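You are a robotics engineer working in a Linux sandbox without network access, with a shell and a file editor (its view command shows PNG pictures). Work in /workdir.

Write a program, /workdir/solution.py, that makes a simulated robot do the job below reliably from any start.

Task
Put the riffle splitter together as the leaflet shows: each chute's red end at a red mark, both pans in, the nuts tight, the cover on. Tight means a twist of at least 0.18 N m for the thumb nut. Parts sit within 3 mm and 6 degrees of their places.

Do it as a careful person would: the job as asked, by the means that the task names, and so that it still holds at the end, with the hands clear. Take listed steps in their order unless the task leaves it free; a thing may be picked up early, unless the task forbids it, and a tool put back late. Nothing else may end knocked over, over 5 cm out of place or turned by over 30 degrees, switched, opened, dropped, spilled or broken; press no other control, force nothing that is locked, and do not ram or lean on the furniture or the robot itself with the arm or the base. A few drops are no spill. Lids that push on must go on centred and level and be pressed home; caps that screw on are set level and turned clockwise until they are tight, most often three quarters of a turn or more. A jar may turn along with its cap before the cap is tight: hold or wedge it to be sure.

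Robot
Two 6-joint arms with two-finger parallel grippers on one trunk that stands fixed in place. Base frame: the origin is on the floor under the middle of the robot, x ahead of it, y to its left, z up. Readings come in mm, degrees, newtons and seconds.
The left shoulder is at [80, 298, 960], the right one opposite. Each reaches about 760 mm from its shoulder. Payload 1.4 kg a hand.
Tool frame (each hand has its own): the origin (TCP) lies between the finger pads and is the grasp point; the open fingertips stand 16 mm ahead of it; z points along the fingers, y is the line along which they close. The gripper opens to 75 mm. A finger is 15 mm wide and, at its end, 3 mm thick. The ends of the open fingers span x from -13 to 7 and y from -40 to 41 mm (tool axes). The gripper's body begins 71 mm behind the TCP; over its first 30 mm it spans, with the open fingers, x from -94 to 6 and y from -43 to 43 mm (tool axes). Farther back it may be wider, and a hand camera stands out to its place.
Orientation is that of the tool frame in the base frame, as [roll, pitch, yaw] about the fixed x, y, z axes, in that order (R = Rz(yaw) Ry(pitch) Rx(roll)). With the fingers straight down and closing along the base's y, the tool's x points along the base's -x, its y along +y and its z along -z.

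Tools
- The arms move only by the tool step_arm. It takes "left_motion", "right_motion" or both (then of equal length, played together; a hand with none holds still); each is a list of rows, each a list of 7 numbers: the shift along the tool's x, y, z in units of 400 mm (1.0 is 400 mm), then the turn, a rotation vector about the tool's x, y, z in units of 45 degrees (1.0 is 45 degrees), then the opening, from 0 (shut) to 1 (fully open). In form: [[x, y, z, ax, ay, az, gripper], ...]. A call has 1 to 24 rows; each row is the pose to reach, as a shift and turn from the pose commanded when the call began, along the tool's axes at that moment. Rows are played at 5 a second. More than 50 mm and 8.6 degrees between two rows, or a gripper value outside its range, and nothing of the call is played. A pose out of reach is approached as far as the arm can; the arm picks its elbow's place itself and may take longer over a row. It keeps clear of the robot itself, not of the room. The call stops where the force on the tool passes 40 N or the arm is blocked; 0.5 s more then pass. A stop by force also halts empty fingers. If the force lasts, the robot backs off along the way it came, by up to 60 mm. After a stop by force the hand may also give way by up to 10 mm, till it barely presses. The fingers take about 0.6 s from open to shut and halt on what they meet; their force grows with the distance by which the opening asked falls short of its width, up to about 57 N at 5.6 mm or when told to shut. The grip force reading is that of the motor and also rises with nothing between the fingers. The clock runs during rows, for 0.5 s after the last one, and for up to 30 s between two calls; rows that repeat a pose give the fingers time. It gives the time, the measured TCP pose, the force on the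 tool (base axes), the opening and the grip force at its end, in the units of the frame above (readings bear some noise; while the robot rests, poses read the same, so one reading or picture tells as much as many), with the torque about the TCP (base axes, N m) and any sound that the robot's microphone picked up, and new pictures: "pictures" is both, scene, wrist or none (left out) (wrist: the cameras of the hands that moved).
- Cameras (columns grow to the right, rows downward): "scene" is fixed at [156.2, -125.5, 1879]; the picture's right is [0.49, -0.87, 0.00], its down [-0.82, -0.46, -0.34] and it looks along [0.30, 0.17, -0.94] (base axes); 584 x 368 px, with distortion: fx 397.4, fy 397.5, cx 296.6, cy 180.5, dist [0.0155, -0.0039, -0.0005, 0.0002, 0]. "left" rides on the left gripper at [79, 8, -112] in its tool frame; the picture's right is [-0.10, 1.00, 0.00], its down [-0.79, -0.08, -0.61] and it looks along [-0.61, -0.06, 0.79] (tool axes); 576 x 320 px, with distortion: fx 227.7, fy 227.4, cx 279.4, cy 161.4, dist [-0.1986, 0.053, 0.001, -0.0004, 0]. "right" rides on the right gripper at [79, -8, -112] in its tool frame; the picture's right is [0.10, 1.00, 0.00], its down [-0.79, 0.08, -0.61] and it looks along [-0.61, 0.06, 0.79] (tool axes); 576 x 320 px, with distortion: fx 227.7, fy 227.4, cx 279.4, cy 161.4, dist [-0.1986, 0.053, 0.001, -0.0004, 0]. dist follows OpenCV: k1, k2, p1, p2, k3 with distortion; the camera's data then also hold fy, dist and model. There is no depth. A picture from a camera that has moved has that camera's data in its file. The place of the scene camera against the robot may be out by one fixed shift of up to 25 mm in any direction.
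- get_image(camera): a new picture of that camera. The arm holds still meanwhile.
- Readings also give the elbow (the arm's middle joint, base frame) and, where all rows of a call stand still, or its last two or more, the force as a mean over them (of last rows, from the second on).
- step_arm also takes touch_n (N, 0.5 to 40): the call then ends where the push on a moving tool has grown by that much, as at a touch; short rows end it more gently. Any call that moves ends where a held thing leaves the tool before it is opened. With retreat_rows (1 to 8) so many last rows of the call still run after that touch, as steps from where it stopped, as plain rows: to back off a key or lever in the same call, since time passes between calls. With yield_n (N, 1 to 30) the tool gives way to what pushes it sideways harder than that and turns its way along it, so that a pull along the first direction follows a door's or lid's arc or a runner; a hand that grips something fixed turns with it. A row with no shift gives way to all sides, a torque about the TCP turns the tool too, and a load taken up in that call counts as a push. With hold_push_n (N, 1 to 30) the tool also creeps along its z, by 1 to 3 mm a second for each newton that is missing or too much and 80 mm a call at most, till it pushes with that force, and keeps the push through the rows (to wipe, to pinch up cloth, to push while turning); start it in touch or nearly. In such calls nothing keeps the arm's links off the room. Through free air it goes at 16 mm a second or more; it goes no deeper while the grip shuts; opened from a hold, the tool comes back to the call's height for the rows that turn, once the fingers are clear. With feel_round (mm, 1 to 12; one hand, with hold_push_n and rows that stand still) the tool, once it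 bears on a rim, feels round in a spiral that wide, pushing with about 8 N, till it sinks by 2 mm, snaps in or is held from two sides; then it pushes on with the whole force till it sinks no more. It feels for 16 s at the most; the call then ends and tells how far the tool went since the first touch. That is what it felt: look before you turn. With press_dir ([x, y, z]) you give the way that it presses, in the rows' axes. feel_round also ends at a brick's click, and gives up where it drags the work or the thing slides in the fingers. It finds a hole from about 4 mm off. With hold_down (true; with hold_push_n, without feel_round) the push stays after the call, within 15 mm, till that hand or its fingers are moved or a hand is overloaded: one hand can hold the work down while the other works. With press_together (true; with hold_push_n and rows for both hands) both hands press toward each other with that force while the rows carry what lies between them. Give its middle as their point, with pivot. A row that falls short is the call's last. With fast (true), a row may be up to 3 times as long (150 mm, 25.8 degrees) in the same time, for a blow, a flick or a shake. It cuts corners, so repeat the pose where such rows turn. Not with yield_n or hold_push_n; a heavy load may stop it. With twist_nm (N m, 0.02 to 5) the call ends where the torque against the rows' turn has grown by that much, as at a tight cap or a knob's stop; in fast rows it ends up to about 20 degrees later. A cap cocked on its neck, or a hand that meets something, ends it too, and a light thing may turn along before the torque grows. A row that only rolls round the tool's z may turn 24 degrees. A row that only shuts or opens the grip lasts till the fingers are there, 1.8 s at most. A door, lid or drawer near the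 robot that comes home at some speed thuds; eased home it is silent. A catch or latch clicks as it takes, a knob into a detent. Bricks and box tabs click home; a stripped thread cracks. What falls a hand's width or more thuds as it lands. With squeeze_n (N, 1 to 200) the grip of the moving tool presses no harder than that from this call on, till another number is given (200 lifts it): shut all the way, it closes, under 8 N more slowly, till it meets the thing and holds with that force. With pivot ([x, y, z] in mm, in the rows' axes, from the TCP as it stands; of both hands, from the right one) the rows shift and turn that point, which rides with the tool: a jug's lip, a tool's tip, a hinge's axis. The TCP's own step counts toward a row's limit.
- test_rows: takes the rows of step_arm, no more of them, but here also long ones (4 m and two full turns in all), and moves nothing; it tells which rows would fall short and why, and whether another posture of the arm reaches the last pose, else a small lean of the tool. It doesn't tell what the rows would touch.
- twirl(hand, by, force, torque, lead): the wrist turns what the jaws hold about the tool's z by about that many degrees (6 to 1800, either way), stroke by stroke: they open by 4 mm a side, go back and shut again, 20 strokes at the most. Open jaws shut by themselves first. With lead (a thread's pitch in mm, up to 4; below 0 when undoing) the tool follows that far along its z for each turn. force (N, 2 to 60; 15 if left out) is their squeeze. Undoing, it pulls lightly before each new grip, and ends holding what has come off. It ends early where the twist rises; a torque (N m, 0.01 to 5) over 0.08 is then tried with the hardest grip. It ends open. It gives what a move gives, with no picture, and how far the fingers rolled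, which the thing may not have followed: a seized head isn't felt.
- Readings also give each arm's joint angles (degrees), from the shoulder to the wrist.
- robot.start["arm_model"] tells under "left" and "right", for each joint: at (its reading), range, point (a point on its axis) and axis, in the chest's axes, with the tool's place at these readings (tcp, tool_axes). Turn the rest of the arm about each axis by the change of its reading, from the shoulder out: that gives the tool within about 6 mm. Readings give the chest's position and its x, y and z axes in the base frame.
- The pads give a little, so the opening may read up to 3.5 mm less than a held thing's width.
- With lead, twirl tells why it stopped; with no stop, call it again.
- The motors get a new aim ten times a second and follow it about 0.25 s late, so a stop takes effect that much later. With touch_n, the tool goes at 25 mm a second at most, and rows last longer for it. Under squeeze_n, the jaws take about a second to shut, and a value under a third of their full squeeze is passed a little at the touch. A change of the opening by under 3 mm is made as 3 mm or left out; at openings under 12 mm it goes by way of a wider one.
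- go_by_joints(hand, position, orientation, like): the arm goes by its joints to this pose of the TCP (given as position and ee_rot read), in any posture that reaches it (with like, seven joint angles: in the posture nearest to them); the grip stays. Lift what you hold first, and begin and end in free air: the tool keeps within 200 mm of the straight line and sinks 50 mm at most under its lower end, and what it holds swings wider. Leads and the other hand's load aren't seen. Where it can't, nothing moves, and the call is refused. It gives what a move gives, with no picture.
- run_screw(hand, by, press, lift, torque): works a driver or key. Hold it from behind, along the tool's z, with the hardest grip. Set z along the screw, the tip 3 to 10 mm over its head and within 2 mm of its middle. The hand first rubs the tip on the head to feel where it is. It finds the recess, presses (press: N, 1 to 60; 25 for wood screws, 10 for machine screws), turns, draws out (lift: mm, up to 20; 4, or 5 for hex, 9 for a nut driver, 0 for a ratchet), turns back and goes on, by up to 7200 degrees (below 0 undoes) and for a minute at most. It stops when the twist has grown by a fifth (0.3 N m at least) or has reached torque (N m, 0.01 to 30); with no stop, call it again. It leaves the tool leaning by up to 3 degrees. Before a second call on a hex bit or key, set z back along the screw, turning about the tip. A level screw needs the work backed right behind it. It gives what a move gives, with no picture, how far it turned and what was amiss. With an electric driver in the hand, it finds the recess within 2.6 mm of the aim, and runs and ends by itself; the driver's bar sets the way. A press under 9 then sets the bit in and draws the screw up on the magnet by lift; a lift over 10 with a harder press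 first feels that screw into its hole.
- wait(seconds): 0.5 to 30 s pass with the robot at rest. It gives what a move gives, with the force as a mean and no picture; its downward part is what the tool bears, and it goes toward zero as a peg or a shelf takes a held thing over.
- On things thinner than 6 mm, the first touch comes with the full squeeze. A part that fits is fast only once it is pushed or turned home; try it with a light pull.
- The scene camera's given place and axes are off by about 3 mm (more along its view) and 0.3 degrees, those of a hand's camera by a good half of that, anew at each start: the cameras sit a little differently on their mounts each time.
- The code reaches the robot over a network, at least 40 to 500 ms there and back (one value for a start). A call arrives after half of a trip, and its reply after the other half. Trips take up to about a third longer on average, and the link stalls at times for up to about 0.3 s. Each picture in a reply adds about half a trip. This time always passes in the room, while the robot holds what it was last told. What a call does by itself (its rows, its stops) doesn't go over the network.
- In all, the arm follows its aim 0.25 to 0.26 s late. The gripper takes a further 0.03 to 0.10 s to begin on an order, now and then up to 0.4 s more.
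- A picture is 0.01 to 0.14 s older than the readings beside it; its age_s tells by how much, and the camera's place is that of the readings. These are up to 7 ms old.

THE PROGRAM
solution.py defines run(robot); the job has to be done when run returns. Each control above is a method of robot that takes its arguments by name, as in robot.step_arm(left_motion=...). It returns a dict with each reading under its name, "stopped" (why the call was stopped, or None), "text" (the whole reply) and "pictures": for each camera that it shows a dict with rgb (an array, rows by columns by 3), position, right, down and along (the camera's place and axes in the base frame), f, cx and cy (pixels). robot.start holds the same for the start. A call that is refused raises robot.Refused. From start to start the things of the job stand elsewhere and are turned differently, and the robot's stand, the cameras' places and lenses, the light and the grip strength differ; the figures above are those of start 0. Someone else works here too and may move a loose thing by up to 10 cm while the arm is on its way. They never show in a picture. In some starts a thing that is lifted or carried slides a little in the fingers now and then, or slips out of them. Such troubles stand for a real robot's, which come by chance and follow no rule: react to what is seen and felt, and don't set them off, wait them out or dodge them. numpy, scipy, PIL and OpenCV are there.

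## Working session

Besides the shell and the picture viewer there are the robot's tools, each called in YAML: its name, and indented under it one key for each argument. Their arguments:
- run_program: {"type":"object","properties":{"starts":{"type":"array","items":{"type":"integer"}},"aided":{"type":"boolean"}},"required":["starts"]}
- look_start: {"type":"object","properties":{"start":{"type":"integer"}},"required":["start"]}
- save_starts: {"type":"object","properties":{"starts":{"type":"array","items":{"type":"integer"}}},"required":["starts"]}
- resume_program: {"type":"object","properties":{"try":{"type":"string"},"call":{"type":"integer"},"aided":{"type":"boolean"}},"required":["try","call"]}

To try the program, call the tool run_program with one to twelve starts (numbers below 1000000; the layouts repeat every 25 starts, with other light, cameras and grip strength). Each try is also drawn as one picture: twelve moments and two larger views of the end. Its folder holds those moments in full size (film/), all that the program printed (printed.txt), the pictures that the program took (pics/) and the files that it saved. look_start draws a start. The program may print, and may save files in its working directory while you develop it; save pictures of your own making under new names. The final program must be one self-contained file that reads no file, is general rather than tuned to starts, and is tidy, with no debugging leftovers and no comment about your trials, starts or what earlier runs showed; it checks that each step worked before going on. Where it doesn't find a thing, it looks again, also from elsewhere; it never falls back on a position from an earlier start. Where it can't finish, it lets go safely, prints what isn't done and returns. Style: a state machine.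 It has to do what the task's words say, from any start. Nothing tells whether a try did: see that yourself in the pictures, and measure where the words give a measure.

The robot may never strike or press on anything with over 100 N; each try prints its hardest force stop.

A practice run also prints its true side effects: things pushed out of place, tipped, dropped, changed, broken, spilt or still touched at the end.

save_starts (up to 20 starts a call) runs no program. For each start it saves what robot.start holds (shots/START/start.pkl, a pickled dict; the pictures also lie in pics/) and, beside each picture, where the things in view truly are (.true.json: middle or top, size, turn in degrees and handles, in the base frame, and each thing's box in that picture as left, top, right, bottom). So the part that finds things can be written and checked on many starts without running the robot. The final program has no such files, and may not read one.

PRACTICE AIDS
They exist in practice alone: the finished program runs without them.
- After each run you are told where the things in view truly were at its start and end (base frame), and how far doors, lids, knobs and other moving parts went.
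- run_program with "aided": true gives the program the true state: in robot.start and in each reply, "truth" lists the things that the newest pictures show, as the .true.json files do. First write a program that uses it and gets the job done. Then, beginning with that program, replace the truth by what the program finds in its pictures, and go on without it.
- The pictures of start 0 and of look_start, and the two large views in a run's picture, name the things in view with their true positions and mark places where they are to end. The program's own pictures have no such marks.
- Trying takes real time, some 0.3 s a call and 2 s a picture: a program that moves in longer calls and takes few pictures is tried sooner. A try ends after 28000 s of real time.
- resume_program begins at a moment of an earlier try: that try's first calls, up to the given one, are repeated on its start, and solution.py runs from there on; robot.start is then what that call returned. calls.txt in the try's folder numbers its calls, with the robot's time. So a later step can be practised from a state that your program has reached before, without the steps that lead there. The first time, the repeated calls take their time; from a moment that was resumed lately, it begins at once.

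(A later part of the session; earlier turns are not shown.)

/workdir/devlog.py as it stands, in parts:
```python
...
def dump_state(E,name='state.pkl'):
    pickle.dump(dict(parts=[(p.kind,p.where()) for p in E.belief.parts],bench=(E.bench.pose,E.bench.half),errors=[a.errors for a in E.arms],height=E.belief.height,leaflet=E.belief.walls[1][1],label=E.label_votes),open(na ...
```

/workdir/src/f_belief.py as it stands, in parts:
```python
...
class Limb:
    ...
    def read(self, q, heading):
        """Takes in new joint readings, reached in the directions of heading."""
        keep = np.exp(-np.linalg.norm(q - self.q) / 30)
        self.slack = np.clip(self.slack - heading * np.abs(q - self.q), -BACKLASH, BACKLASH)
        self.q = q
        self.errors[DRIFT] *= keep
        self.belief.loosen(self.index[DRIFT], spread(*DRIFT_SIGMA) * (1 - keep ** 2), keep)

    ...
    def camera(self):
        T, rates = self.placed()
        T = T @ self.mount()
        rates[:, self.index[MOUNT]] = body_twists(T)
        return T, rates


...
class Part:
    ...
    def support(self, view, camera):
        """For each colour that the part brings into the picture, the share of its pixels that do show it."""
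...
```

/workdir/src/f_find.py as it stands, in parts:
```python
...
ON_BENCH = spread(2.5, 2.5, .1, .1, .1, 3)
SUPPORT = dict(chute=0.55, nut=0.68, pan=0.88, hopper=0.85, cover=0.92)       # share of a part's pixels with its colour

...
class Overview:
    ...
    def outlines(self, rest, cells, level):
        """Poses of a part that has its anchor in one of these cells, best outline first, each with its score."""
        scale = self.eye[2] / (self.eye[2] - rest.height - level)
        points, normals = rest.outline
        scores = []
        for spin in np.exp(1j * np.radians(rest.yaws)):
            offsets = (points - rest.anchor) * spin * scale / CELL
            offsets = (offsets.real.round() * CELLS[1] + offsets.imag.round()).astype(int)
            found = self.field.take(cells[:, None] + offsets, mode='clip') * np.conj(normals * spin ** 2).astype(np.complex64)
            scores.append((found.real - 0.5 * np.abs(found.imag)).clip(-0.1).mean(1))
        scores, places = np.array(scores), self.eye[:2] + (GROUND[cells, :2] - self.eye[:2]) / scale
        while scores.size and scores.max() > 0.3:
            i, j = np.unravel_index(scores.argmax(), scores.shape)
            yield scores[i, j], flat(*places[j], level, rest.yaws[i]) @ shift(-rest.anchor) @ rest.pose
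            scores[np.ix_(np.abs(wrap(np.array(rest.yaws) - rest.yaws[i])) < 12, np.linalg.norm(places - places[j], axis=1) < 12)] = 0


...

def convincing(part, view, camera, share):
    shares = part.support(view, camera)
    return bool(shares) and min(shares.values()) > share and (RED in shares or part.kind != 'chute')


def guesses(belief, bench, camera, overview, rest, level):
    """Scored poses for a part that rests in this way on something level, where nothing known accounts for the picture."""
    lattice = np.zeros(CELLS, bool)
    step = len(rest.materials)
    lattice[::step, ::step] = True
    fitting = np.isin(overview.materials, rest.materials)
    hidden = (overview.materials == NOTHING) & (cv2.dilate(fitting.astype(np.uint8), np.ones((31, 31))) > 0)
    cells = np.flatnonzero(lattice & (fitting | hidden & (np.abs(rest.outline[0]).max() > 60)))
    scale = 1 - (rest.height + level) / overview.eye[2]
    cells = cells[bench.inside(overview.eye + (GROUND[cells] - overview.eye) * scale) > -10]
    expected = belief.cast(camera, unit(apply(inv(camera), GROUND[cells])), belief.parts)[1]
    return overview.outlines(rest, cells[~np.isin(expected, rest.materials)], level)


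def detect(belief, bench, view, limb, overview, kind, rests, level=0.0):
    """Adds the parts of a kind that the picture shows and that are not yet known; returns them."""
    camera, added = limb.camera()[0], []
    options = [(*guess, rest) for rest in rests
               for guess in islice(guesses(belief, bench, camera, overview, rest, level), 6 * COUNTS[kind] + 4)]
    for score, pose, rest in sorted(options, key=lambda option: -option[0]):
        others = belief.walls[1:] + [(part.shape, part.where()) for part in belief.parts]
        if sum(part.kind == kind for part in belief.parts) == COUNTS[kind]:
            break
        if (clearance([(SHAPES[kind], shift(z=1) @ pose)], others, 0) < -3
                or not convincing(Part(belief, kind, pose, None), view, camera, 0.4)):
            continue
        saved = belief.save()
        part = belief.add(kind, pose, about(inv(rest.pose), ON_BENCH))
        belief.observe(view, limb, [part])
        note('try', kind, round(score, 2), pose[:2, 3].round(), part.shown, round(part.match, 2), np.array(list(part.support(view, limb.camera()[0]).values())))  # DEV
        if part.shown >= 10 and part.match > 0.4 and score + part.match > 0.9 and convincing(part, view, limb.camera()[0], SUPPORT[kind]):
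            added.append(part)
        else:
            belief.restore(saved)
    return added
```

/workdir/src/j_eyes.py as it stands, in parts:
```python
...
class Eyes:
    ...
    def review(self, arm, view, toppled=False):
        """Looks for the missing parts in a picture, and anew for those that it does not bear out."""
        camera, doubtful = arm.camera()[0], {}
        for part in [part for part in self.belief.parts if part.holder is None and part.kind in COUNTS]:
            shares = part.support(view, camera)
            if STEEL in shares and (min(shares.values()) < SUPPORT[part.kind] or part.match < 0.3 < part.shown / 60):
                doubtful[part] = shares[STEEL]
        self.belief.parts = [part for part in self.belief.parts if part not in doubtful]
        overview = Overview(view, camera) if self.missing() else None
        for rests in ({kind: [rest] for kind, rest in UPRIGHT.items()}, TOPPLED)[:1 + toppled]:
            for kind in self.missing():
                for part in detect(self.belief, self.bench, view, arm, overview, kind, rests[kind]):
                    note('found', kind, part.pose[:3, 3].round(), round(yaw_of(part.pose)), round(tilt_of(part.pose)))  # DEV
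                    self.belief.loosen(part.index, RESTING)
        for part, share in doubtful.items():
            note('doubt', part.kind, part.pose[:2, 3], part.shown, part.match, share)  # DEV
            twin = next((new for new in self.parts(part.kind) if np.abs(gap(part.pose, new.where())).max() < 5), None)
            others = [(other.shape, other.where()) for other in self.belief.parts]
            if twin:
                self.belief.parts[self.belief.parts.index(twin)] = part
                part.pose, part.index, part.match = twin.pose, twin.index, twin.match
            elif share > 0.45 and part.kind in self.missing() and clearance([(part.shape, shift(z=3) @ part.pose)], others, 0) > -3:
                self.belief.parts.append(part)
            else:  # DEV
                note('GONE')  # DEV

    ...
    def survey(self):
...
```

run_program:
  starts: [0,1,2,3,4,5,6,7,8,9,10,22]

```text
start 0: the program ran to its end; ended at 80 s after 21 calls; force stops 0; side effects: none; picture: runs/016_start0/film.png
truly, at the start (base frame, mm): splitter frame middle [513.0, 34.0, 805.0], turned -92.0 degrees; chute middle [364.0, 160.0, 765.0], turned 175.0 degrees; chute middle [380.0, 222.0, 765.0], turned 85.0 degrees; chute middle [379.0, 289.0, 765.0], turned 72.0 degrees; chute middle [384.0, 345.0, 765.0], turned -109.0 degrees; chute middle [411.0, 417.0, 765.0], turned 94.0 degrees; chute middle [481.0, 234.0, 765.0], turned -176.0 degrees; chute middle [478.0, 283.0, 765.0], turned 90.0 degrees; chute middle [454.0, 326.0, 765.0], turned -119.0 degrees; chute middle [475.0, 378.0, 765.0], turned -83.0 degrees; chute middle [457.0, 470.0, 765.0], turned 115.0 degrees; catch pan middle [551.0, 309.0, 761.0], turned -91.0 degrees;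 catch pan middle [698.0, 376.0, 761.0], turned -119.0 degrees; hopper middle [422.0, -292.0, 763.0], turned 91.0 degrees; dust cover middle [564.0, -236.0, 756.0], turned -91.0 degrees; thumb nut middle [672.0, -215.0, 748.0], turned 116.0 degrees
truly, at the end (base frame, mm): splitter frame middle [513.0, 34.0, 805.0], turned -92.0 degrees; chute middle [364.0, 160.0, 765.0], turned 175.0 degrees; chute middle [380.0, 222.0, 765.0], turned 85.0 degrees; chute middle [379.0, 289.0, 765.0], turned 72.0 degrees; chute middle [384.0, 345.0, 765.0], turned -109.0 degrees; chute middle [411.0, 417.0, 765.0], turned 94.0 degrees; chute middle [481.0, 234.0, 765.0], turned -176.0 degrees; chute middle [478.0, 283.0, 765.0], turned 90.0 degrees; chute middle [454.0, 326.0, 765.0], turned -119.0 degrees; chute middle [475.0, 378.0, 765.0], turned -83.0 degrees; chute middle [457.0, 470.0, 765.0], turned 115.0 degrees; catch pan middle [551.0, 309.0, 761.0], turned -91.0 degrees; catch pan middle [698.0, 376.0, 761.0], turned -119.0 degrees; hopper middle [422.0, -292.0, 763.0], turned 91.0 degrees; dust cover middle [564.0, -236.0, 756.0], turned -91.0 degrees; thumb nut middle [672.0, -215.0, 748.0], turned 116.0 degrees
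truly, parts that move: brown sample box lid flap turns from 90 (shut) to 0 (open) degrees: 0 at the start, 0 to 0 on the way, 0 at the end

start 1: the program ran to its end; ended at 85 s after 21 calls; force stops 0; side effects: none; picture: runs/016_start1/film.png
truly, at the start (base frame, mm): splitter frame middle [500.0, -49.0, 805.0], turned 102.0 degrees; chute middle [387.0, 136.0, 765.0], turned -88.0 degrees; chute middle [381.0, 182.0, 765.0], turned 69.0 degrees; chute middle [397.0, 235.0, 765.0], turned 89.0 degrees; chute middle [371.0, 282.0, 765.0], turned -103.0 degrees; chute middle [407.0, 358.0, 765.0], turned -84.0 degrees; chute middle [520.0, 139.0, 765.0], turned -83.0 degrees; chute middle [601.0, 137.0, 765.0], turned 91.0 degrees; chute middle [472.0, 245.0, 765.0], turned -87.0 degrees; chute middle [482.0, 286.0, 765.0], turned -85.0 degrees; chute middle [512.0, 355.0, 765.0], turned 178.0 degrees; catch pan middle [580.0, 260.0, 761.0], turned -80.0 degrees; catch pan middle [689.0, 309.0, 761.0], turned 84.0 degrees; hopper middle [392.0, -404.0, 763.0], turned -90.0 degrees; dust cover middle [519.0, -450.0, 756.0], turned -82.0 degrees; thumb nut middle [573.0, -268.0, 748.0], turned -137.0 degrees
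truly, at the end (base frame, mm): splitter frame middle [500.0, -49.0, 805.0], turned 102.0 degrees; chute middle [387.0, 136.0, 765.0], turned -88.0 degrees; chute middle [381.0, 182.0, 765.0], turned 69.0 degrees; chute middle [397.0, 235.0, 765.0], turned 89.0 degrees; chute middle [371.0, 282.0, 765.0], turned -103.0 degrees; chute middle [407.0, 358.0, 765.0], turned -84.0 degrees; chute middle [520.0, 139.0, 765.0], turned -83.0 degrees; chute middle [601.0, 137.0, 765.0], turned 91.0 degrees; chute middle [472.0, 245.0, 765.0], turned -87.0 degrees; chute middle [482.0, 286.0, 765.0], turned -85.0 degrees; chute middle [512.0, 355.0, 765.0], turned 178.0 degrees; catch pan middle [580.0, 260.0, 761.0], turned -80.0 degrees; catch pan middle [689.0, 309.0, 761.0], turned 84.0 degrees; hopper middle [392.0, -404.0, 763.0], turned -90.0 degrees; dust cover middle [519.0, -450.0, 756.0], turned -82.0 degrees; thumb nut middle [573.0, -268.0, 748.0], turned -137.0 degrees

start 2: the program ran to its end; ended at 86 s after 22 calls; force stops 0; side effects: none; picture: runs/016_start2/film.png
truly, at the start (base frame, mm): splitter frame middle [494.0, -76.0, 805.0], turned -81.0 degrees; chute middle [400.0, 132.0, 765.0], turned -88.0 degrees; chute middle [386.0, 168.0, 765.0], turned 93.0 degrees; chute middle [384.0, 257.0, 765.0], turned 49.0 degrees; chute middle [347.0, 341.0, 765.0], turned -130.0 degrees; chute middle [422.0, 418.0, 765.0], turned 127.0 degrees; chute middle [470.0, 135.0, 765.0], turned -101.0 degrees; chute middle [405.0, 207.0, 765.0], turned 80.0 degrees; chute middle [456.0, 289.0, 765.0], turned -68.0 degrees; chute middle [416.0, 346.0, 765.0], turned -75.0 degrees; chute middle [493.0, 366.0, 765.0], turned 4.0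 degrees; catch pan middle [559.0, 249.0, 761.0], turned -90.0 degrees; catch pan middle [701.0, 272.0, 761.0], turned 106.0 degrees; hopper middle [404.0, -432.0, 763.0], turned -96.0 degrees; dust cover middle [554.0, -411.0, 756.0], turned -89.0 degrees; thumb nut middle [657.0, -338.0, 748.0], turned -28.0 degrees
truly, at the end (base frame, mm): splitter frame middle [494.0, -76.0, 805.0], turned -81.0 degrees; chute middle [400.0, 132.0, 765.0], turned -88.0 degrees; chute middle [386.0, 168.0, 765.0], turned 93.0 degrees; chute middle [384.0, 257.0, 765.0], turned 49.0 degrees; chute middle [347.0, 341.0, 765.0], turned -130.0 degrees; chute middle [422.0, 418.0, 765.0], turned 127.0 degrees; chute middle [470.0, 135.0, 765.0], turned -101.0 degrees; chute middle [405.0, 207.0, 765.0], turned 80.0 degrees; chute middle [456.0, 289.0, 765.0], turned -68.0 degrees; chute middle [416.0, 346.0, 765.0], turned -75.0 degrees; chute middle [493.0, 366.0, 765.0], turned 4.0 degrees; catch pan middle [559.0, 249.0, 761.0], turned -90.0 degrees; catch pan middle [701.0, 272.0, 761.0], turned 106.0 degrees; hopper middle [404.0, -432.0, 763.0], turned -96.0 degrees; dust cover middle [554.0, -411.0, 756.0], turned -89.0 degrees; thumb nut middle [657.0, -338.0, 748.0], turned -28.0 degrees

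start 3: the program ran to its end; ended at 80 s after 22 calls; force stops 0; side effects: none; picture: runs/016_start3/film.png
truly, at the start (base frame, mm): splitter frame middle [503.0, -72.0, 805.0], turned -97.0 degrees; chute middle [376.0, 135.0, 765.0], turned -79.0 degrees; chute middle [370.0, 173.0, 765.0], turned 95.0 degrees; chute middle [399.0, 224.0, 765.0], turned 104.0 degrees; chute middle [381.0, 265.0, 765.0], turned -82.0 degrees; chute middle [404.0, 368.0, 765.0], turned 112.0 degrees; chute middle [457.0, 116.0, 765.0], turned 109.0 degrees; chute middle [477.0, 163.0, 765.0], turned 108.0 degrees; chute middle [479.0, 215.0, 765.0], turned -88.0 degrees; chute middle [453.0, 310.0, 765.0], turned 65.0 degrees; chute middle [496.0, 410.0, 765.0], turned -3.0 degrees; catch pan middle [572.0, 243.0, 761.0], turned -87.0 degrees; catch pan middle [696.0, 269.0, 761.0], turned -101.0 degrees; hopper middle [428.0, -439.0, 763.0], turned -88.0 degrees; dust cover middle [543.0, -370.0, 756.0], turned -90.0 degrees; thumb nut middle [624.0, -267.0, 748.0], turned 179.0 degrees
truly, at the end (base frame, mm): splitter frame middle [503.0, -72.0, 805.0], turned -97.0 degrees; chute middle [376.0, 135.0, 765.0], turned -79.0 degrees; chute middle [370.0, 173.0, 765.0], turned 95.0 degrees; chute middle [399.0, 224.0, 765.0], turned 104.0 degrees; chute middle [381.0, 265.0, 765.0], turned -82.0 degrees; chute middle [404.0, 368.0, 765.0], turned 112.0 degrees; chute middle [457.0, 116.0, 765.0], turned 109.0 degrees; chute middle [477.0, 163.0, 765.0], turned 108.0 degrees; chute middle [479.0, 215.0, 765.0], turned -88.0 degrees; chute middle [453.0, 310.0, 765.0], turned 65.0 degrees; chute middle [496.0, 410.0, 765.0], turned -3.0 degrees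; catch pan middle [572.0, 243.0, 761.0], turned -87.0 degrees; catch pan middle [696.0, 269.0, 761.0], turned -101.0 degrees; hopper middle [428.0, -439.0, 763.0], turned -88.0 degrees; dust cover middle [543.0, -370.0, 756.0], turned -90.0 degrees; thumb nut middle [624.0, -267.0, 748.0], turned 179.0 degrees

start 4: the program ran to its end; ended at 81 s after 21 calls; force stops 0; side effects: none; picture: runs/016_start4/film.png
truly, at the start (base frame, mm): splitter frame middle [561.0, -16.0, 805.0], turned -92.0 degrees; chute middle [414.0, 136.0, 765.0], turned -163.0 degrees; chute middle [435.0, 227.0, 765.0], turned 80.0 degrees; chute middle [449.0, 319.0, 765.0], turned 80.0 degrees; chute middle [392.0, 296.0, 765.0], turned -168.0 degrees; chute middle [419.0, 471.0, 765.0], turned -164.0 degrees; chute middle [514.0, 176.0, 765.0], turned 22.0 degrees; chute middle [535.0, 245.0, 765.0], turned 87.0 degrees; chute middle [528.0, 281.0, 765.0], turned -90.0 degrees; chute middle [527.0, 344.0, 765.0], turned -86.0 degrees; chute middle [536.0, 414.0, 765.0], turned 149.0 degrees; catch pan middle [621.0, 284.0, 761.0], turned -80.0 degrees; catch pan middle [732.0, 314.0, 761.0], turned -97.0 degrees; hopper middle [470.0, -356.0, 763.0], turned -85.0 degrees; dust cover middle [593.0, -320.0, 756.0], turned -90.0 degrees; thumb nut middle [673.0, -209.0, 748.0], turned 166.0 degrees
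truly, at the end (base frame, mm): splitter frame middle [561.0, -16.0, 805.0], turned -92.0 degrees; chute middle [414.0, 136.0, 765.0], turned -163.0 degrees; chute middle [435.0, 227.0, 765.0], turned 80.0 degrees; chute middle [449.0, 319.0, 765.0], turned 80.0 degrees; chute middle [392.0, 296.0, 765.0], turned -168.0 degrees; chute middle [419.0, 471.0, 765.0], turned -164.0 degrees; chute middle [514.0, 176.0, 765.0], turned 22.0 degrees; chute middle [535.0, 245.0, 765.0], turned 87.0 degrees; chute middle [528.0, 281.0, 765.0], turned -90.0 degrees; chute middle [527.0, 344.0, 765.0], turned -86.0 degrees; chute middle [536.0, 414.0, 765.0], turned 149.0 degrees; catch pan middle [621.0, 284.0, 761.0], turned -80.0 degrees; catch pan middle [732.0, 314.0, 761.0], turned -97.0 degrees; hopper middle [470.0, -356.0, 763.0], turned -85.0 degrees; dust cover middle [593.0, -320.0, 756.0], turned -90.0 degrees; thumb nut middle [673.0, -209.0, 748.0], turned 166.0 degrees

start 5: the program ran to its end; ended at 81 s after 21 calls; force stops 0; side effects: none; picture: runs/016_start5/film.png
truly, at the start (base frame, mm): splitter frame middle [524.0, 16.0, 805.0], turned -91.0 degrees; chute middle [388.0, 205.0, 765.0], turned -166.0 degrees; chute middle [339.0, 257.0, 765.0], turned 168.0 degrees; chute middle [378.0, 325.0, 765.0], turned 179.0 degrees; chute middle [378.0, 419.0, 765.0], turned -83.0 degrees; chute middle [424.0, 463.0, 765.0], turned 87.0 degrees; chute middle [468.0, 200.0, 765.0], turned 60.0 degrees; chute middle [450.0, 260.0, 765.0], turned -7.0 degrees; chute middle [417.0, 330.0, 765.0], turned 11.0 degrees; chute middle [472.0, 371.0, 765.0], turned -98.0 degrees; chute middle [531.0, 455.0, 765.0], turned -81.0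 degrees; catch pan middle [584.0, 301.0, 761.0], turned -90.0 degrees; catch pan middle [668.0, 350.0, 761.0], turned -92.0 degrees; hopper middle [409.0, -334.0, 763.0], turned -89.0 degrees; dust cover middle [540.0, -257.0, 756.0], turned -88.0 degrees; thumb nut middle [641.0, -255.0, 748.0], turned -99.0 degrees
truly, at the end (base frame, mm): splitter frame middle [524.0, 16.0, 805.0], turned -91.0 degrees; chute middle [388.0, 205.0, 765.0], turned -166.0 degrees; chute middle [339.0, 257.0, 765.0], turned 168.0 degrees; chute middle [378.0, 325.0, 765.0], turned 179.0 degrees; chute middle [378.0, 419.0, 765.0], turned -83.0 degrees; chute middle [424.0, 463.0, 765.0], turned 87.0 degrees; chute middle [468.0, 200.0, 765.0], turned 60.0 degrees; chute middle [450.0, 260.0, 765.0], turned -7.0 degrees; chute middle [417.0, 330.0, 765.0], turned 11.0 degrees; chute middle [472.0, 371.0, 765.0], turned -98.0 degrees; chute middle [531.0, 455.0, 765.0], turned -81.0 degrees; catch pan middle [584.0, 301.0, 761.0], turned -90.0 degrees; catch pan middle [668.0, 350.0, 761.0], turned -92.0 degrees; hopper middle [409.0, -334.0, 763.0], turned -89.0 degrees; dust cover middle [540.0, -257.0, 756.0], turned -88.0 degrees; thumb nut middle [641.0, -255.0, 748.0], turned -99.0 degrees

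start 6: the program ran to its end; ended at 94 s after 22 calls; force stops 0; side effects: none; picture: runs/016_start6/film.png
truly, at the start (base frame, mm): splitter frame middle [502.0, -76.0, 805.0], turned 92.0 degrees; chute middle [430.0, 138.0, 765.0], turned -85.0 degrees; chute middle [378.0, 170.0, 765.0], turned 88.0 degrees; chute middle [393.0, 213.0, 765.0], turned 65.0 degrees; chute middle [410.0, 268.0, 765.0], turned -65.0 degrees; chute middle [445.0, 386.0, 765.0], turned 109.0 degrees; chute middle [532.0, 108.0, 765.0], turned -88.0 degrees; chute middle [482.0, 195.0, 765.0], turned -79.0 degrees; chute middle [478.0, 231.0, 765.0], turned -90.0 degrees; chute middle [484.0, 298.0, 765.0], turned 101.0 degrees; chute middle [514.0, 382.0, 765.0], turned -72.0 degrees; catch pan middle [564.0, 229.0, 761.0], turned -88.0 degrees; catch pan middle [691.0, 249.0, 761.0], turned -53.0 degrees; hopper middle [408.0, -401.0, 763.0], turned -93.0 degrees; dust cover middle [543.0, -403.0, 756.0], turned -97.0 degrees; thumb nut middle [682.0, -316.0, 748.0], turned -93.0 degrees
truly, at the end (base frame, mm): splitter frame middle [502.0, -76.0, 805.0], turned 92.0 degrees; chute middle [430.0, 138.0, 765.0], turned -85.0 degrees; chute middle [378.0, 170.0, 765.0], turned 88.0 degrees; chute middle [393.0, 213.0, 765.0], turned 65.0 degrees; chute middle [410.0, 268.0, 765.0], turned -65.0 degrees; chute middle [445.0, 386.0, 765.0], turned 109.0 degrees; chute middle [532.0, 108.0, 765.0], turned -88.0 degrees; chute middle [482.0, 195.0, 765.0], turned -79.0 degrees; chute middle [478.0, 231.0, 765.0], turned -90.0 degrees; chute middle [484.0, 298.0, 765.0], turned 101.0 degrees; chute middle [514.0, 382.0, 765.0], turned -72.0 degrees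; catch pan middle [564.0, 229.0, 761.0], turned -88.0 degrees; catch pan middle [691.0, 249.0, 761.0], turned -53.0 degrees; hopper middle [408.0, -401.0, 763.0], turned -93.0 degrees; dust cover middle [543.0, -403.0, 756.0], turned -97.0 degrees; thumb nut middle [682.0, -316.0, 748.0], turned -93.0 degrees

start 7: the program ran to its end; ended at 82 s after 22 calls; force stops 0; side effects: none; picture: runs/016_start7/film.png
truly, at the start (base frame, mm): splitter frame middle [504.0, -85.0, 805.0], turned -89.0 degrees; chute middle [476.0, 92.0, 765.0], turned 74.0 degrees; chute middle [420.0, 151.0, 765.0], turned 164.0 degrees; chute middle [384.0, 247.0, 765.0], turned 108.0 degrees; chute middle [489.0, 310.0, 765.0], turned -51.0 degrees; chute middle [551.0, 397.0, 765.0], turned -143.0 degrees; chute middle [560.0, 116.0, 765.0], turned -77.0 degrees; chute middle [489.0, 142.0, 765.0], turned 69.0 degrees; chute middle [488.0, 222.0, 765.0], turned -83.0 degrees; chute middle [479.0, 259.0, 765.0], turned -98.0 degrees; chute middle [379.0, 323.0, 765.0], turned 75.0 degrees; catch pan middle [575.0, 259.0, 761.0], turned -95.0 degrees; catch pan middle [696.0, 253.0, 761.0], turned -79.0 degrees; hopper middle [407.0, -412.0, 763.0], turned -90.0 degrees; dust cover middle [544.0, -407.0, 756.0], turned -84.0 degrees; thumb nut middle [692.0, -324.0, 748.0], turned 119.0 degrees
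truly, at the end (base frame, mm): splitter frame middle [504.0, -85.0, 805.0], turned -89.0 degrees; chute middle [476.0, 92.0, 765.0], turned 74.0 degrees; chute middle [420.0, 151.0, 765.0], turned 164.0 degrees; chute middle [384.0, 247.0, 765.0], turned 108.0 degrees; chute middle [489.0, 310.0, 765.0], turned -51.0 degrees; chute middle [551.0, 397.0, 765.0], turned -143.0 degrees; chute middle [560.0, 116.0, 765.0], turned -77.0 degrees; chute middle [489.0, 142.0, 765.0], turned 69.0 degrees; chute middle [488.0, 222.0, 765.0], turned -83.0 degrees; chute middle [479.0, 259.0, 765.0], turned -98.0 degrees; chute middle [379.0, 323.0, 765.0], turned 75.0 degrees; catch pan middle [575.0, 259.0, 761.0], turned -95.0 degrees; catch pan middle [696.0, 253.0, 761.0], turned -79.0 degrees; hopper middle [407.0, -412.0, 763.0], turned -90.0 degrees; dust cover middle [544.0, -407.0, 756.0], turned -84.0 degrees; thumb nut middle [692.0, -324.0, 748.0], turned 119.0 degrees

start 8: the program ran to its end; ended at 84 s after 23 calls; force stops 0; side effects: none; picture: runs/016_start8/film.png
truly, at the start (base frame, mm): splitter frame middle [508.0, -20.0, 805.0], turned -90.0 degrees; chute middle [405.0, 190.0, 765.0], turned 94.0 degrees; chute middle [395.0, 230.0, 765.0], turned 94.0 degrees; chute middle [335.0, 259.0, 765.0], turned -179.0 degrees; chute middle [398.0, 301.0, 765.0], turned -73.0 degrees; chute middle [367.0, 354.0, 765.0], turned -83.0 degrees; chute middle [537.0, 176.0, 765.0], turned -112.0 degrees; chute middle [490.0, 235.0, 765.0], turned 61.0 degrees; chute middle [491.0, 283.0, 765.0], turned -92.0 degrees; chute middle [464.0, 362.0, 765.0], turned -80.0 degrees; chute middle [476.0, 423.0, 765.0], turned -51.0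 degrees; catch pan middle [570.0, 322.0, 761.0], turned -92.0 degrees; catch pan middle [661.0, 336.0, 761.0], turned -98.0 degrees; hopper middle [387.0, -421.0, 763.0], turned 87.0 degrees; dust cover middle [526.0, -334.0, 756.0], turned -100.0 degrees; thumb nut middle [595.0, -200.0, 748.0], turned -14.0 degrees
truly, at the end (base frame, mm): splitter frame middle [508.0, -20.0, 805.0], turned -90.0 degrees; chute middle [405.0, 190.0, 765.0], turned 94.0 degrees; chute middle [395.0, 230.0, 765.0], turned 94.0 degrees; chute middle [398.0, 301.0, 765.0], turned -73.0 degrees; chute middle [537.0, 176.0, 765.0], turned -112.0 degrees; chute middle [490.0, 235.0, 765.0], turned 61.0 degrees; chute middle [491.0, 283.0, 765.0], turned -92.0 degrees; chute middle [464.0, 362.0, 765.0], turned -80.0 degrees; chute middle [476.0, 423.0, 765.0], turned -51.0 degrees; catch pan middle [570.0, 322.0, 761.0], turned -92.0 degrees; catch pan middle [661.0, 336.0, 761.0], turned -98.0 degrees; hopper middle [387.0, -421.0, 763.0], turned 87.0 degrees; dust cover middle [526.0, -334.0, 756.0], turned -100.0 degrees; thumb nut middle [595.0, -200.0, 748.0], turned -14.0 degrees; thumb nut middle [696.0, -334.0, 748.0], turned 78.0 degrees; riffle splitter leaflet middle [716.0, -41.0, 885.0], turned -94.0 degrees
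truly, parts that move: brown sample box lid flap turns from 90 (shut) to 0 (open) degrees: 0 at the start, 0 to 0 on the way, 0 at the end; brown sample box left lid wing turns from 90 (shut) to 0 (open) degrees: 0 at the start, 0 to 0 on the way, 0 at the end; brown sample box lid turns from 90 (shut) to 0 (open) degrees: 0 at the start, 0 to 0 on the way, 0 at the end

start 9: the program ran to its end; ended at 87 s after 22 calls; force stops 0; side effects: none; picture: runs/016_start9/film.png
truly, at the start (base frame, mm): splitter frame middle [498.0, -104.0, 805.0], turned -82.0 degrees; chute middle [387.0, 118.0, 765.0], turned -103.0 degrees; chute middle [363.0, 196.0, 765.0], turned 82.0 degrees; chute middle [383.0, 241.0, 765.0], turned 112.0 degrees; chute middle [394.0, 321.0, 765.0], turned -86.0 degrees; chute middle [389.0, 399.0, 765.0], turned 155.0 degrees; chute middle [505.0, 128.0, 765.0], turned -107.0 degrees; chute middle [470.0, 169.0, 765.0], turned 92.0 degrees; chute middle [474.0, 240.0, 765.0], turned -75.0 degrees; chute middle [478.0, 298.0, 765.0], turned 44.0 degrees; chute middle [475.0, 386.0, 765.0], turned 74.0 degrees; catch pan middle [555.0, 268.0, 761.0], turned -89.0 degrees; catch pan middle [693.0, 277.0, 761.0], turned 106.0 degrees; hopper middle [405.0, -456.0, 763.0], turned 98.0 degrees; dust cover middle [550.0, -396.0, 756.0], turned -91.0 degrees; thumb nut middle [675.0, -355.0, 748.0], turned 94.0 degrees
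truly, at the end (base frame, mm): splitter frame middle [498.0, -104.0, 805.0], turned -82.0 degrees; chute middle [387.0, 118.0, 765.0], turned -103.0 degrees; chute middle [363.0, 196.0, 765.0], turned 82.0 degrees; chute middle [383.0, 241.0, 765.0], turned 112.0 degrees; chute middle [394.0, 321.0, 765.0], turned -86.0 degrees; chute middle [389.0, 399.0, 765.0], turned 155.0 degrees; chute middle [505.0, 128.0, 765.0], turned -107.0 degrees; chute middle [470.0, 169.0, 765.0], turned 92.0 degrees; chute middle [474.0, 240.0, 765.0], turned -75.0 degrees; chute middle [478.0, 298.0, 765.0], turned 44.0 degrees; chute middle [475.0, 386.0, 765.0], turned 74.0 degrees; catch pan middle [555.0, 268.0, 761.0], turned -89.0 degrees; catch pan middle [693.0, 277.0, 761.0], turned 106.0 degrees; hopper middle [405.0, -456.0, 763.0], turned 98.0 degrees; dust cover middle [550.0, -396.0, 756.0], turned -91.0 degrees; thumb nut middle [675.0, -355.0, 748.0], turned 94.0 degrees
truly, parts that move: brown sample box lid flap turns from 90 (shut) to 0 (open) degrees: 0 at the start, 0 to 0 on the way, 0 at the end

start 10: the program ran to its end; ended at 83 s after 22 calls; force stops 0; side effects: none; picture: runs/016_start10/film.png
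truly, at the start (base frame, mm): splitter frame middle [489.0, -77.0, 805.0], turned -85.0 degrees; chute middle [383.0, 128.0, 765.0], turned 41.0 degrees; chute middle [393.0, 183.0, 765.0], turned 90.0 degrees; chute middle [372.0, 224.0, 765.0], turned 114.0 degrees; chute middle [420.0, 295.0, 765.0], turned -21.0 degrees; chute middle [365.0, 360.0, 765.0], turned 60.0 degrees; chute middle [592.0, 116.0, 765.0], turned 124.0 degrees; chute middle [500.0, 173.0, 765.0], turned 16.0 degrees; chute middle [487.0, 229.0, 765.0], turned -98.0 degrees; chute middle [480.0, 277.0, 765.0], turned 51.0 degrees; chute middle [574.0, 366.0, 765.0], turned 101.0 degrees; catch pan middle [577.0, 248.0, 761.0], turned -92.0 degrees; catch pan middle [714.0, 242.0, 761.0], turned -88.0 degrees; hopper middle [408.0, -395.0, 763.0], turned -95.0 degrees; dust cover middle [543.0, -405.0, 756.0], turned -95.0 degrees; thumb nut middle [724.0, -325.0, 748.0], turned -86.0 degrees
truly, at the end (base frame, mm): splitter frame middle [489.0, -77.0, 805.0], turned -85.0 degrees; chute middle [383.0, 128.0, 765.0], turned 41.0 degrees; chute middle [393.0, 183.0, 765.0], turned 90.0 degrees; chute middle [372.0, 224.0, 765.0], turned 114.0 degrees; chute middle [420.0, 295.0, 765.0], turned -21.0 degrees; chute middle [365.0, 360.0, 765.0], turned 60.0 degrees; chute middle [592.0, 116.0, 765.0], turned 124.0 degrees; chute middle [500.0, 173.0, 765.0], turned 16.0 degrees; chute middle [487.0, 229.0, 765.0], turned -98.0 degrees; chute middle [480.0, 277.0, 765.0], turned 51.0 degrees; chute middle [574.0, 366.0, 765.0], turned 101.0 degrees; catch pan middle [577.0, 248.0, 761.0], turned -92.0 degrees; catch pan middle [714.0, 242.0, 761.0], turned -88.0 degrees; hopper middle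 [408.0, -395.0, 763.0], turned -95.0 degrees; dust cover middle [543.0, -405.0, 756.0], turned -95.0 degrees; thumb nut middle [724.0, -325.0, 748.0], turned -86.0 degrees

start 22: the program ran to its end; ended at 80 s after 21 calls; force stops 0; side effects: none; picture: runs/016_start22/film.png
truly, at the start (base frame, mm): splitter frame middle [526.0, 27.0, 805.0], turned 92.0 degrees; chute middle [391.0, 150.0, 765.0], turned -19.0 degrees; chute middle [369.0, 281.0, 765.0], turned 91.0 degrees; chute middle [368.0, 247.0, 765.0], turned 90.0 degrees; chute middle [407.0, 355.0, 765.0], turned -85.0 degrees; chute middle [425.0, 428.0, 765.0], turned 46.0 degrees; chute middle [385.0, 207.0, 765.0], turned 73.0 degrees; chute middle [449.0, 275.0, 765.0], turned 161.0 degrees; chute middle [486.0, 338.0, 765.0], turned -105.0 degrees; chute middle [490.0, 375.0, 765.0], turned -94.0 degrees; chute middle [423.0, 484.0, 765.0], turned -88.0 degrees; catch pan middle [568.0, 340.0, 761.0], turned -90.0 degrees; catch pan middle [706.0, 396.0, 761.0], turned -111.0 degrees; hopper middle [428.0, -343.0, 763.0], turned -91.0 degrees; dust cover middle [576.0, -267.0, 756.0], turned -93.0 degrees; thumb nut middle [749.0, -234.0, 748.0], turned -105.0 degrees
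truly, at the end (base frame, mm): splitter frame middle [526.0, 27.0, 805.0], turned 92.0 degrees; chute middle [391.0, 150.0, 765.0], turned -19.0 degrees; chute middle [369.0, 281.0, 765.0], turned 91.0 degrees; chute middle [368.0, 247.0, 765.0], turned 90.0 degrees; chute middle [407.0, 355.0, 765.0], turned -85.0 degrees; chute middle [425.0, 428.0, 765.0], turned 46.0 degrees; chute middle [385.0, 207.0, 765.0], turned 73.0 degrees; chute middle [449.0, 275.0, 765.0], turned 161.0 degrees; chute middle [486.0, 338.0, 765.0], turned -105.0 degrees; chute middle [490.0, 375.0, 765.0], turned -94.0 degrees; chute middle [423.0, 484.0, 765.0], turned -88.0 degrees; catch pan middle [568.0, 340.0, 761.0], turned -90.0 degrees; catch pan middle [706.0, 396.0, 761.0], turned -111.0 degrees; hopper middle [428.0, -343.0, 763.0], turned -91.0 degrees; dust cover middle [576.0, -267.0, 756.0], turned -93.0 degrees; thumb nut middle [749.0, -234.0, 748.0], turned -105.0 degrees
truly, parts that move: brown sample box lid flap turns from 90 (shut) to 0 (open) degrees: 0 at the start, 0 to 0 on the way, 0 at the end
```

```bash
cd /workdir; python cmp.py 016
```

```text
0 err 4.0/8.6 lost [('chute', 380, 222), ('chute', 478, 283), ('nut', 672, -215)] extra [('nut', 566, -442), ('nut', 381, -300)] leaf [667.  35.] 0 662.0 back 809/794 right -529/-532 front 316 0.3 lab 54.0 gone 1  ['chute'] 
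1 err 3.0/4.0 lost [('chute', 387, 136), ('chute', 520, 139)] extra [('nut', 709, -409)] leaf [650. -15.] 2 658.0 back 795/798 right -630/-640 front 317 0.7 lab -54.0 gone 1  ['chute'] 
2 err 3.4/4.8 lost [('chute', 386, 168)] extra [('nut', 708, -425)] leaf [652. -77.] -3 644.0 back 800/790 right -630/-628 front 312 -0.4 lab 54.0 gone 1  ['chute'] 
3 err 2.2/4.0 lost [] extra [('nut', 632, -337)] leaf [656. -73.] 0 648.0 back 795/790 right -630/-626 front 316 0.1 lab 54.0 gone 0  [] 
4 err 3.3/5.6 lost [] extra [('nut', 732, -294)] leaf [709. -15.] 0 686.0 back 857/824 right -580/-566 front 366 0.5 lab 54.0 gone 0  [] 
5 err 3.3/4.9 lost [] extra [('nut', 712, -292)] leaf [656.  28.] 0 664.0 back 799/804 right -531/-524 front 317 0.2 lab 54.0 gone 0  [] 
6 err 3.2/4.6 lost [] extra [('nut', 667, -464)] leaf [658. -69.] 0 0 back 797/802 right -629/-638 front 315 0.1 lab -54.0 gone 0  [] 
7 err 2.3/3.3 lost [('chute', 551, 397)] extra [('nut', 630, -340)] leaf [660. -68.] 0 648.0 back 798/786 right -631/-634 front 315 -0.4 lab 54.0 gone 1  ['chute'] 
8 err 2.2/3.5 lost [] extra [('nut', 697, -336)] leaf [652. -42.] -3 650.0 back 798/804 right -582/-558 front 313 -0.5 lab 54.0 gone 0  [] 
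9 err 3.0/4.3 lost [('chute', 475, 386)] extra [('nut', 725, -412)] leaf [638. -62.] 1 636.0 back 801/796 right -630/-614 front 315 0.7 lab 54.0 gone 0  ['chute'] 
10 err 1.8/2.6 lost [] extra [('nut', 645, -347)] leaf [652. -81.] 0 652.0 back 798/796 right -631/-632 front 314 -0.4 lab 54.0 gone 1  [] 
22 err 2.8/4.3 lost [] extra [('nut', 699, -228)] leaf [664.  42.] 0 650.0 back 797/786 right -530/-534 front 317 0.5 lab -54.0 gone 0  [] 
```

```bash
cd /workdir; python t22.py 016_start0 "7,10,12,14" 2>&1| grep -v "found\|try pan" | cut -c1-100; cp tmp/a.png tmp/b.png;  python t22.py 016_start1 "10,12" 2>&1| grep -v "found\|try pan" | cut -c1-100
```

```text
7 try hopper 0.69 [ 423. -294.] 149 0.79 [1.]
7 try cover 0.37 [ 567. -241.] 29 1.0 [1.]
7 try chute 0.54 [361. 116.] 29 0.41 [0.44 0.91]
7 try chute 0.49 [367. 149.] 32 0.5 [0.7  0.46]
7 try chute 0.47 [360. 103.] 29 0.28 [0.44 0.98]
7 try chute 0.41 [369. 163.] 28 0.54 [0.82 0.94]
7 try nut 0.55 [ 553. -440.] 16 1.0 [0.83]
7 try nut 0.33 [ 376. -300.] 11 0.73 [0.77]
10 try chute 0.73 [391. 346.] 42 0.55 [0.94 0.96]
10 try chute 0.7 [462. 325.] 39 0.56 [0.96 0.95]
10 try chute 0.65 [384. 290.] 41 0.59 [0.84 0.93]
10 try chute 0.65 [382. 220.] 40 0.5 [0.74 0.9 ]
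10 try chute 0.61 [418. 416.] 38 0.63 [0.89 0.84]
10 try chute 0.6 [484. 379.] 39 0.41 [0.91 0.81]
10 try chute 0.49 [469. 473.] 31 0.71 [0.47 0.87]
10 try chute 0.37 [476. 292.] 31 0.35 [0.64 0.7 ]
12 try chute 0.62 [480. 283.] 34 0.71 [0.48 0.86]
12 try chute 0.61 [486. 230.] 37 0.62 [0.89 0.79]
12 try chute 0.59 [464. 470.] 42 0.6 [0.73 0.91]
12 try chute 0.39 [483. 281.] 35 0.34 [0.48 0.62]
12 try chute 0.32 [485. 284.] 32 0.47 [0.44 0.89]
12 doubt chute [383.31 221.34] 11 0.64 0.41
12 GONE
16 doubt chute [459.34 325.01] 22 0.64 1.0
16 doubt chute [462.49 471.03] 18 0.33 0.94
7 try hopper 0.8 [ 385. -419.] 169 0.82 [0.99]
7 try cover 0.91 [ 509. -472.] 74 0.95 [1.]
7 try chute 0.36 [404. 125.] 28 0.89 [0.99 0.95]
7 try nut 0.32 [ 357. -335.] 9 0.33 [0.99]
8 try nut 0.66 [ 570. -293.] 23 0.78 [0.93]
8 try nut 0.51 [ 698. -440.] 17 1.0 [0.97]
10 try chute 0.66 [395. 166.] 42 0.6 [0.86 0.91]
10 try chute 0.61 [395. 268.] 42 0.79 [0.93 0.94]
10 try chute 0.6 [436. 346.] 37 0.81 [0.46 0.95]
10 try chute 0.59 [507. 267.] 35 0.6 [0.74 0.86]
10 try chute 0.59 [493. 228.] 39 0.41 [0.83 0.85]
10 try chute 0.59 [419. 221.] 42 0.52 [0.85 0.96]
10 try chute 0.55 [540. 339.] 34 0.59 [0.89 0.88]
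10 try chute 0.38 [435. 344.] 37 0.54 [0.46 0.65]
11 try chute 0.62 [614. 120.] 34 0.65 [0.56 0.92]
12 try chute 0.68 [415. 219.] 39 0.56 [0.53 0.86]
12 try chute 0.63 [538. 116.] 35 0.63 [0.46 0.93]
12 try chute 0.54 [434. 342.] 43 0.65 [0.84 0.96]
12 try chute 0.52 [617. 112.] 31 0.45 [0.71 0.92]
12 try chute 0.46 [415. 223.] 38 0.42 [0.5  0.85]
12 doubt chute [403.21 121.97] 22 0.77 0.4
12 GONE
12 doubt chute [416.92 220.61] 39 0.56 0.54
12 doubt chute [615.44 118.86] 27 0.19 0.77
12 GONE
14 try chute 0.35 [538. 118.] 44 0.41 [0.44 0.57]
16 doubt chute [537.35 335.6 ] 20 0.55 0.79
16 doubt pan [601.12 240.9 ] 78 0.28 0.98
```

View /workdir/tmp/b.png

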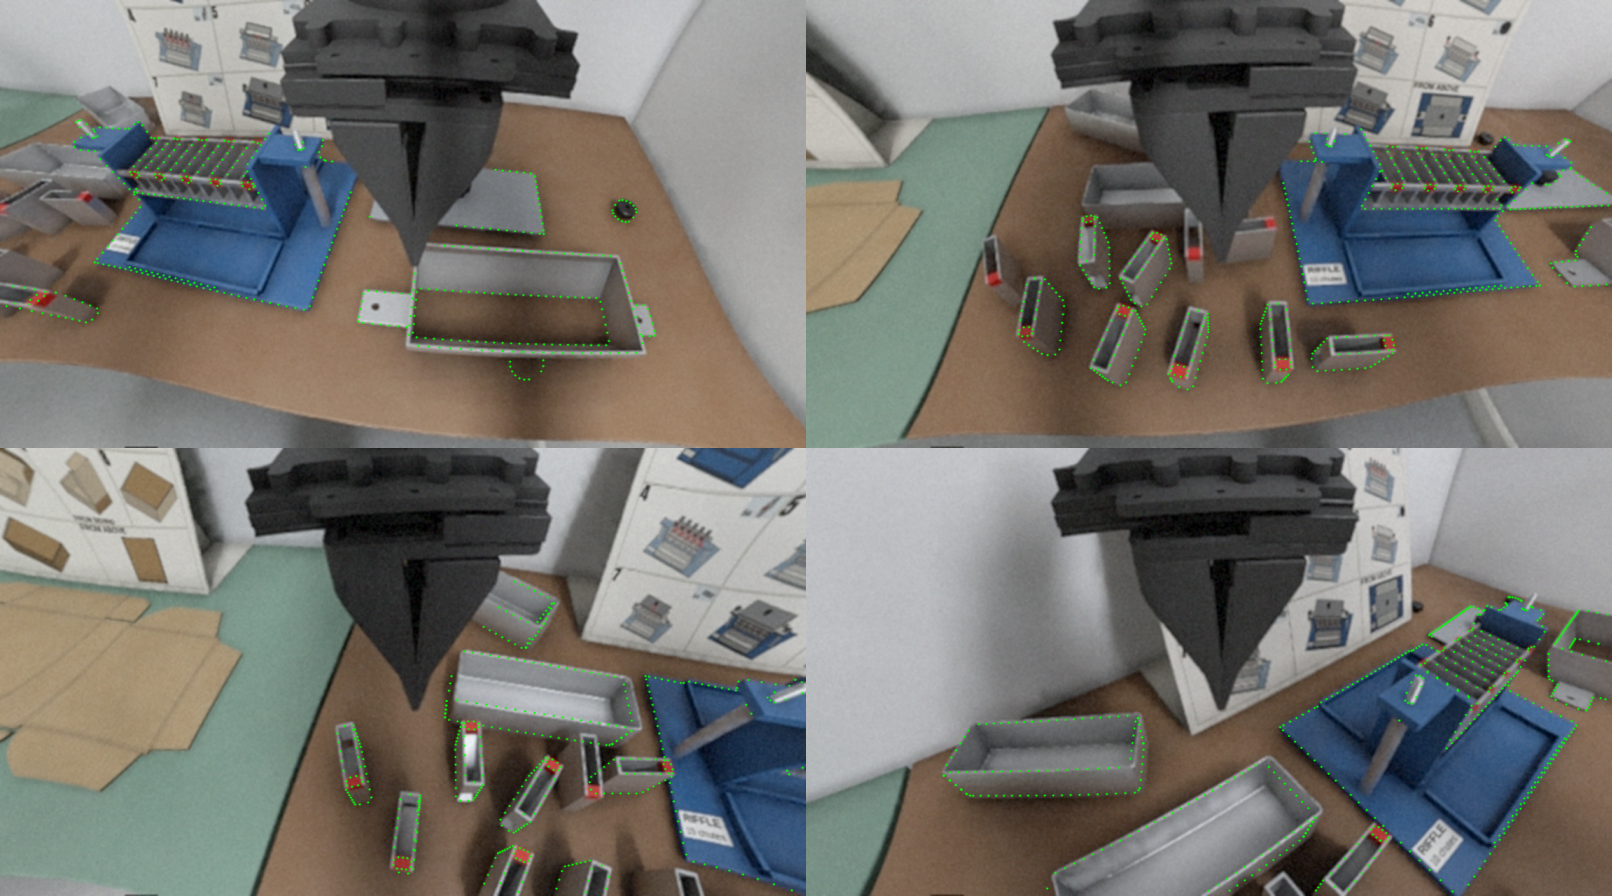

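```bash
cd /workdir; python - <<'E'
p='src/f_find.py'; s=open(p).read()
s=s.replace("SUPPORT = dict(chute=0.55, nut=0.68, pan=0.88, hopper=0.85, cover=0.92)       # share of a part's pixels with its colour",
"GREY_SHARE = dict(chute=0.33, nut=0.68, pan=0.88, hopper=0.85, cover=0.92)     # of a part's pixels, at the least\nRED_SHARE = 0.68")
old=s[s.index("def convincing"):s.index("def guesses")]
new='''def backing(part, view, camera):
    """For each colour of a part that is in view, its support as a multiple of what is convincing."""
    return {colour: share / (RED_SHARE if colour == RED else GREY_SHARE[part.kind])
            for colour, share in part.support(view, camera).items()}


def convincing(part, view, camera, least):
    shares = backing(part, view, camera)
    return bool(shares) and min(shares.values()) > least and (RED in shares or part.kind != 'chute')


'''
s=s.replace(old,new)
s=s.replace("view, camera, 0.4)):","view, camera, 0.5)):").replace("limb.camera()[0], SUPPORT[kind])","limb.camera()[0], 1)")
s=s.replace("        while scores.size and scores.max() > 0.3:","        while scores.size and scores.max() > (0.3 if len(rest.yaws) > 1 else 0.42):")
open(p,'w').write(s)
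p='src/j_eyes.py'; s=open(p).read()
old=s[s.index("            shares = part.support(view, camera)\n            if STEEL"):s.index("        self.belief.parts = [part for part in self.belief.parts if part not in doubtful]")]
new='''            shares = np.minimum(list(backing(part, view, camera).values()), 1)
            if len(shares) and (shares.min() < 1 or part.match < 0.3 < part.shown / 60):
                doubtful[part] = shares.mean()
'''
s=s.replace(old,new).replace("elif share > 0.45 and","elif share > 0.55 and")
open(p,'w').write(s)
E
cat > t23.py <<'E'
exec(open('/workdir/t22.py').read().split("if __name__")[0])
exec('def dump_state'+open('/workdir/devlog.py').read().split('def dump_state')[1])
for d in sys.argv[1:]:
    E=survey(os.path.basename(d)); dump_state(E,d+'/state.pkl')
E
time (ls -d runs/016_* | xargs -P2 -n6 python t23.py); python cmp.py 016 | cut -d' ' -f1-22 | sed 's/leaf.*//'
```

```text
0 err 3.8/8.7 lost [('chute', 457, 470)] extra [('nut', 563, -439)] 
1 err 3.1/5.5 lost [('chute', 387, 136), ('chute', 371, 282)] extra [('nut', 709, -409)] 
2 err 3.5/5.1 lost [] extra [('nut', 708, -425)] 
3 err 2.2/4.1 lost [('chute', 477, 163)] extra [('nut', 632, -337)] 
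4 err 3.3/5.7 lost [('chute', 392, 296)] extra [('nut', 732, -294)] 
5 err 3.3/4.9 lost [] extra [('nut', 711, -292)] 
6 err 3.2/4.8 lost [('chute', 430, 138), ('chute', 445, 386)] extra [('nut', 667, -464)] 
7 err 2.3/3.3 lost [] extra [('nut', 630, -340)] 
8 err 2.2/3.5 lost [] extra [('nut', 697, -336)] 
9 err 3.0/4.3 lost [('chute', 475, 386)] extra [('nut', 725, -412)] 
10 err 1.8/2.8 lost [] extra [('nut', 645, -347)] 
22 err 2.7/4.3 lost [] extra [('nut', 699, -228)] Traceback (most recent call last):
  File "/workdir/t23.py", line 4, in <module>
    E=survey(os.path.basename(d)); dump_state(E,d+'/state.pkl')
  File "<string>", line 17, in survey
  File "/workdir/src/j_eyes.py", line 130, in survey
    self.frame = self.frame or self.spot_frame()
                               ~~~~~~~~~~~~~~~^^
  File "/workdir/src/j_eyes.py", line 85, in spot_frame
    picture = self.robot.get_image(camera=camera)['pictures'][camera]
              ~~~~~~~~~~~~~~~~~~~~~~~~~~~~~~~~~~~~~~~~~~~~~~~^^^^^^^^
KeyError: 'left'

real	1m56.874s
user	3m5.988s
sys	0m6.582s
```

```bash
cd /workdir; for s in 3 4 9; do python t22.py 016_start$s "10,12" 2>&1| grep -v "found\|try pan\|try nut\|try hop\|try cov" | cut -c1-100; cp tmp/a.png tmp/b$s.png; echo; done; python -c "
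import cv2,numpy as np
cv2.imwrite('/workdir/tmp/a.png',np.vstack([cv2.imread(f'/workdir/tmp/b{s}.png')[130:] for s in (3,4,9)]))"
```

```text
7 try chute 0.57 [466. 120.] 34 0.94 [0.93 0.9 ]
10 try chute 0.64 [462. 312.] 37 0.86 [0.87 0.83]
10 try chute 0.64 [411. 228.] 42 0.6 [0.83 0.86]
10 try chute 0.64 [387. 138.] 42 0.52 [0.76 0.88]
10 try chute 0.62 [380. 175.] 37 0.84 [0.88 0.92]
10 try chute 0.61 [413. 368.] 36 0.83 [0.5  0.88]
10 try chute 0.58 [392. 268.] 42 0.71 [0.69 0.9 ]
10 try chute 0.57 [492. 218.] 39 0.46 [0.94 0.77]
10 try chute 0.48 [504. 413.] 35 0.51 [0.93 0.44]
10 try chute 0.36 [508. 415.] 35 0.49 [0.88 0.39]
12 try chute 0.75 [484. 168.] 37 0.54 [0.69 0.74]
12 try chute 0.58 [505. 413.] 39 0.74 [0.96 0.68]
16 doubt chute [468.   119.11] 27 0.67 0.68
16 doubt chute [487.36 166.1 ] 13 0.92 0.51
16 GONE

7 try chute 0.44 [525. 176.] 35 0.8 [0.96 0.7 ]
7 try chute 0.42 [425.  85.] 35 0.26 [0.57 0.9 ]
7 try chute 0.36 [428.  97.] 28 0.39 [0.55 0.84]
10 try chute 0.7 [460. 320.] 39 0.67 [0.87 0.96]
10 try chute 0.68 [405. 295.] 42 0.64 [0.86 0.62]
10 try chute 0.67 [444. 228.] 42 0.5 [0.89 0.97]
10 try chute 0.62 [543. 343.] 36 0.53 [0.92 0.83]
10 try chute 0.59 [423. 134.] 42 0.5 [0.92 0.9 ]
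10 try chute 0.59 [548. 404.] 34 0.53 [0.64 0.5 ]
10 try chute 0.57 [539. 278.] 39 0.56 [0.8 0.8]
10 try chute 0.55 [554. 417.] 34 0.62 [0.74 0.94]
10 try chute 0.49 [433. 475.] 34 0.56 [0.89 0.93]
10 try chute 0.38 [396. 293.] 40 0.45 [0.63 0.94]
10 try chute 0.33 [459. 442.] 28 0.21 [0.32]
10 try chute 0.33 [407. 293.] 41 0.34 [0.73 0.5 ]
12 try chute 0.66 [545. 241.] 38 0.66 [0.58 0.92]
16 doubt chute [551.   413.58] 16 0.38 1.0

10 try chute 0.68 [356. 208.] 41 0.68 [0.8  0.95]
10 try chute 0.67 [376. 251.] 42 0.6 [0.65 0.9 ]
10 try chute 0.67 [385. 130.] 42 0.81 [0.93 0.93]
10 try chute 0.67 [470. 316.] 31 0.71 [0.93 0.86]
10 try chute 0.66 [471. 254.] 37 0.51 [0.8  0.88]
10 try chute 0.63 [387. 333.] 39 0.79 [0.56 0.92]
10 try chute 0.58 [462. 402.] 33 0.67 [0.58 0.65]
10 try chute 0.54 [463. 184.] 36 0.72 [0.81 0.95]
10 try chute 0.53 [378. 412.] 35 0.46 [0.64 0.91]
12 try chute 0.66 [465. 405.] 38 0.76 [0.53 0.89]
12 try chute 0.55 [505. 141.] 35 0.89 [0.84 0.79]
16 doubt chute [383.63 129.83] 20 0.95 1.0
```

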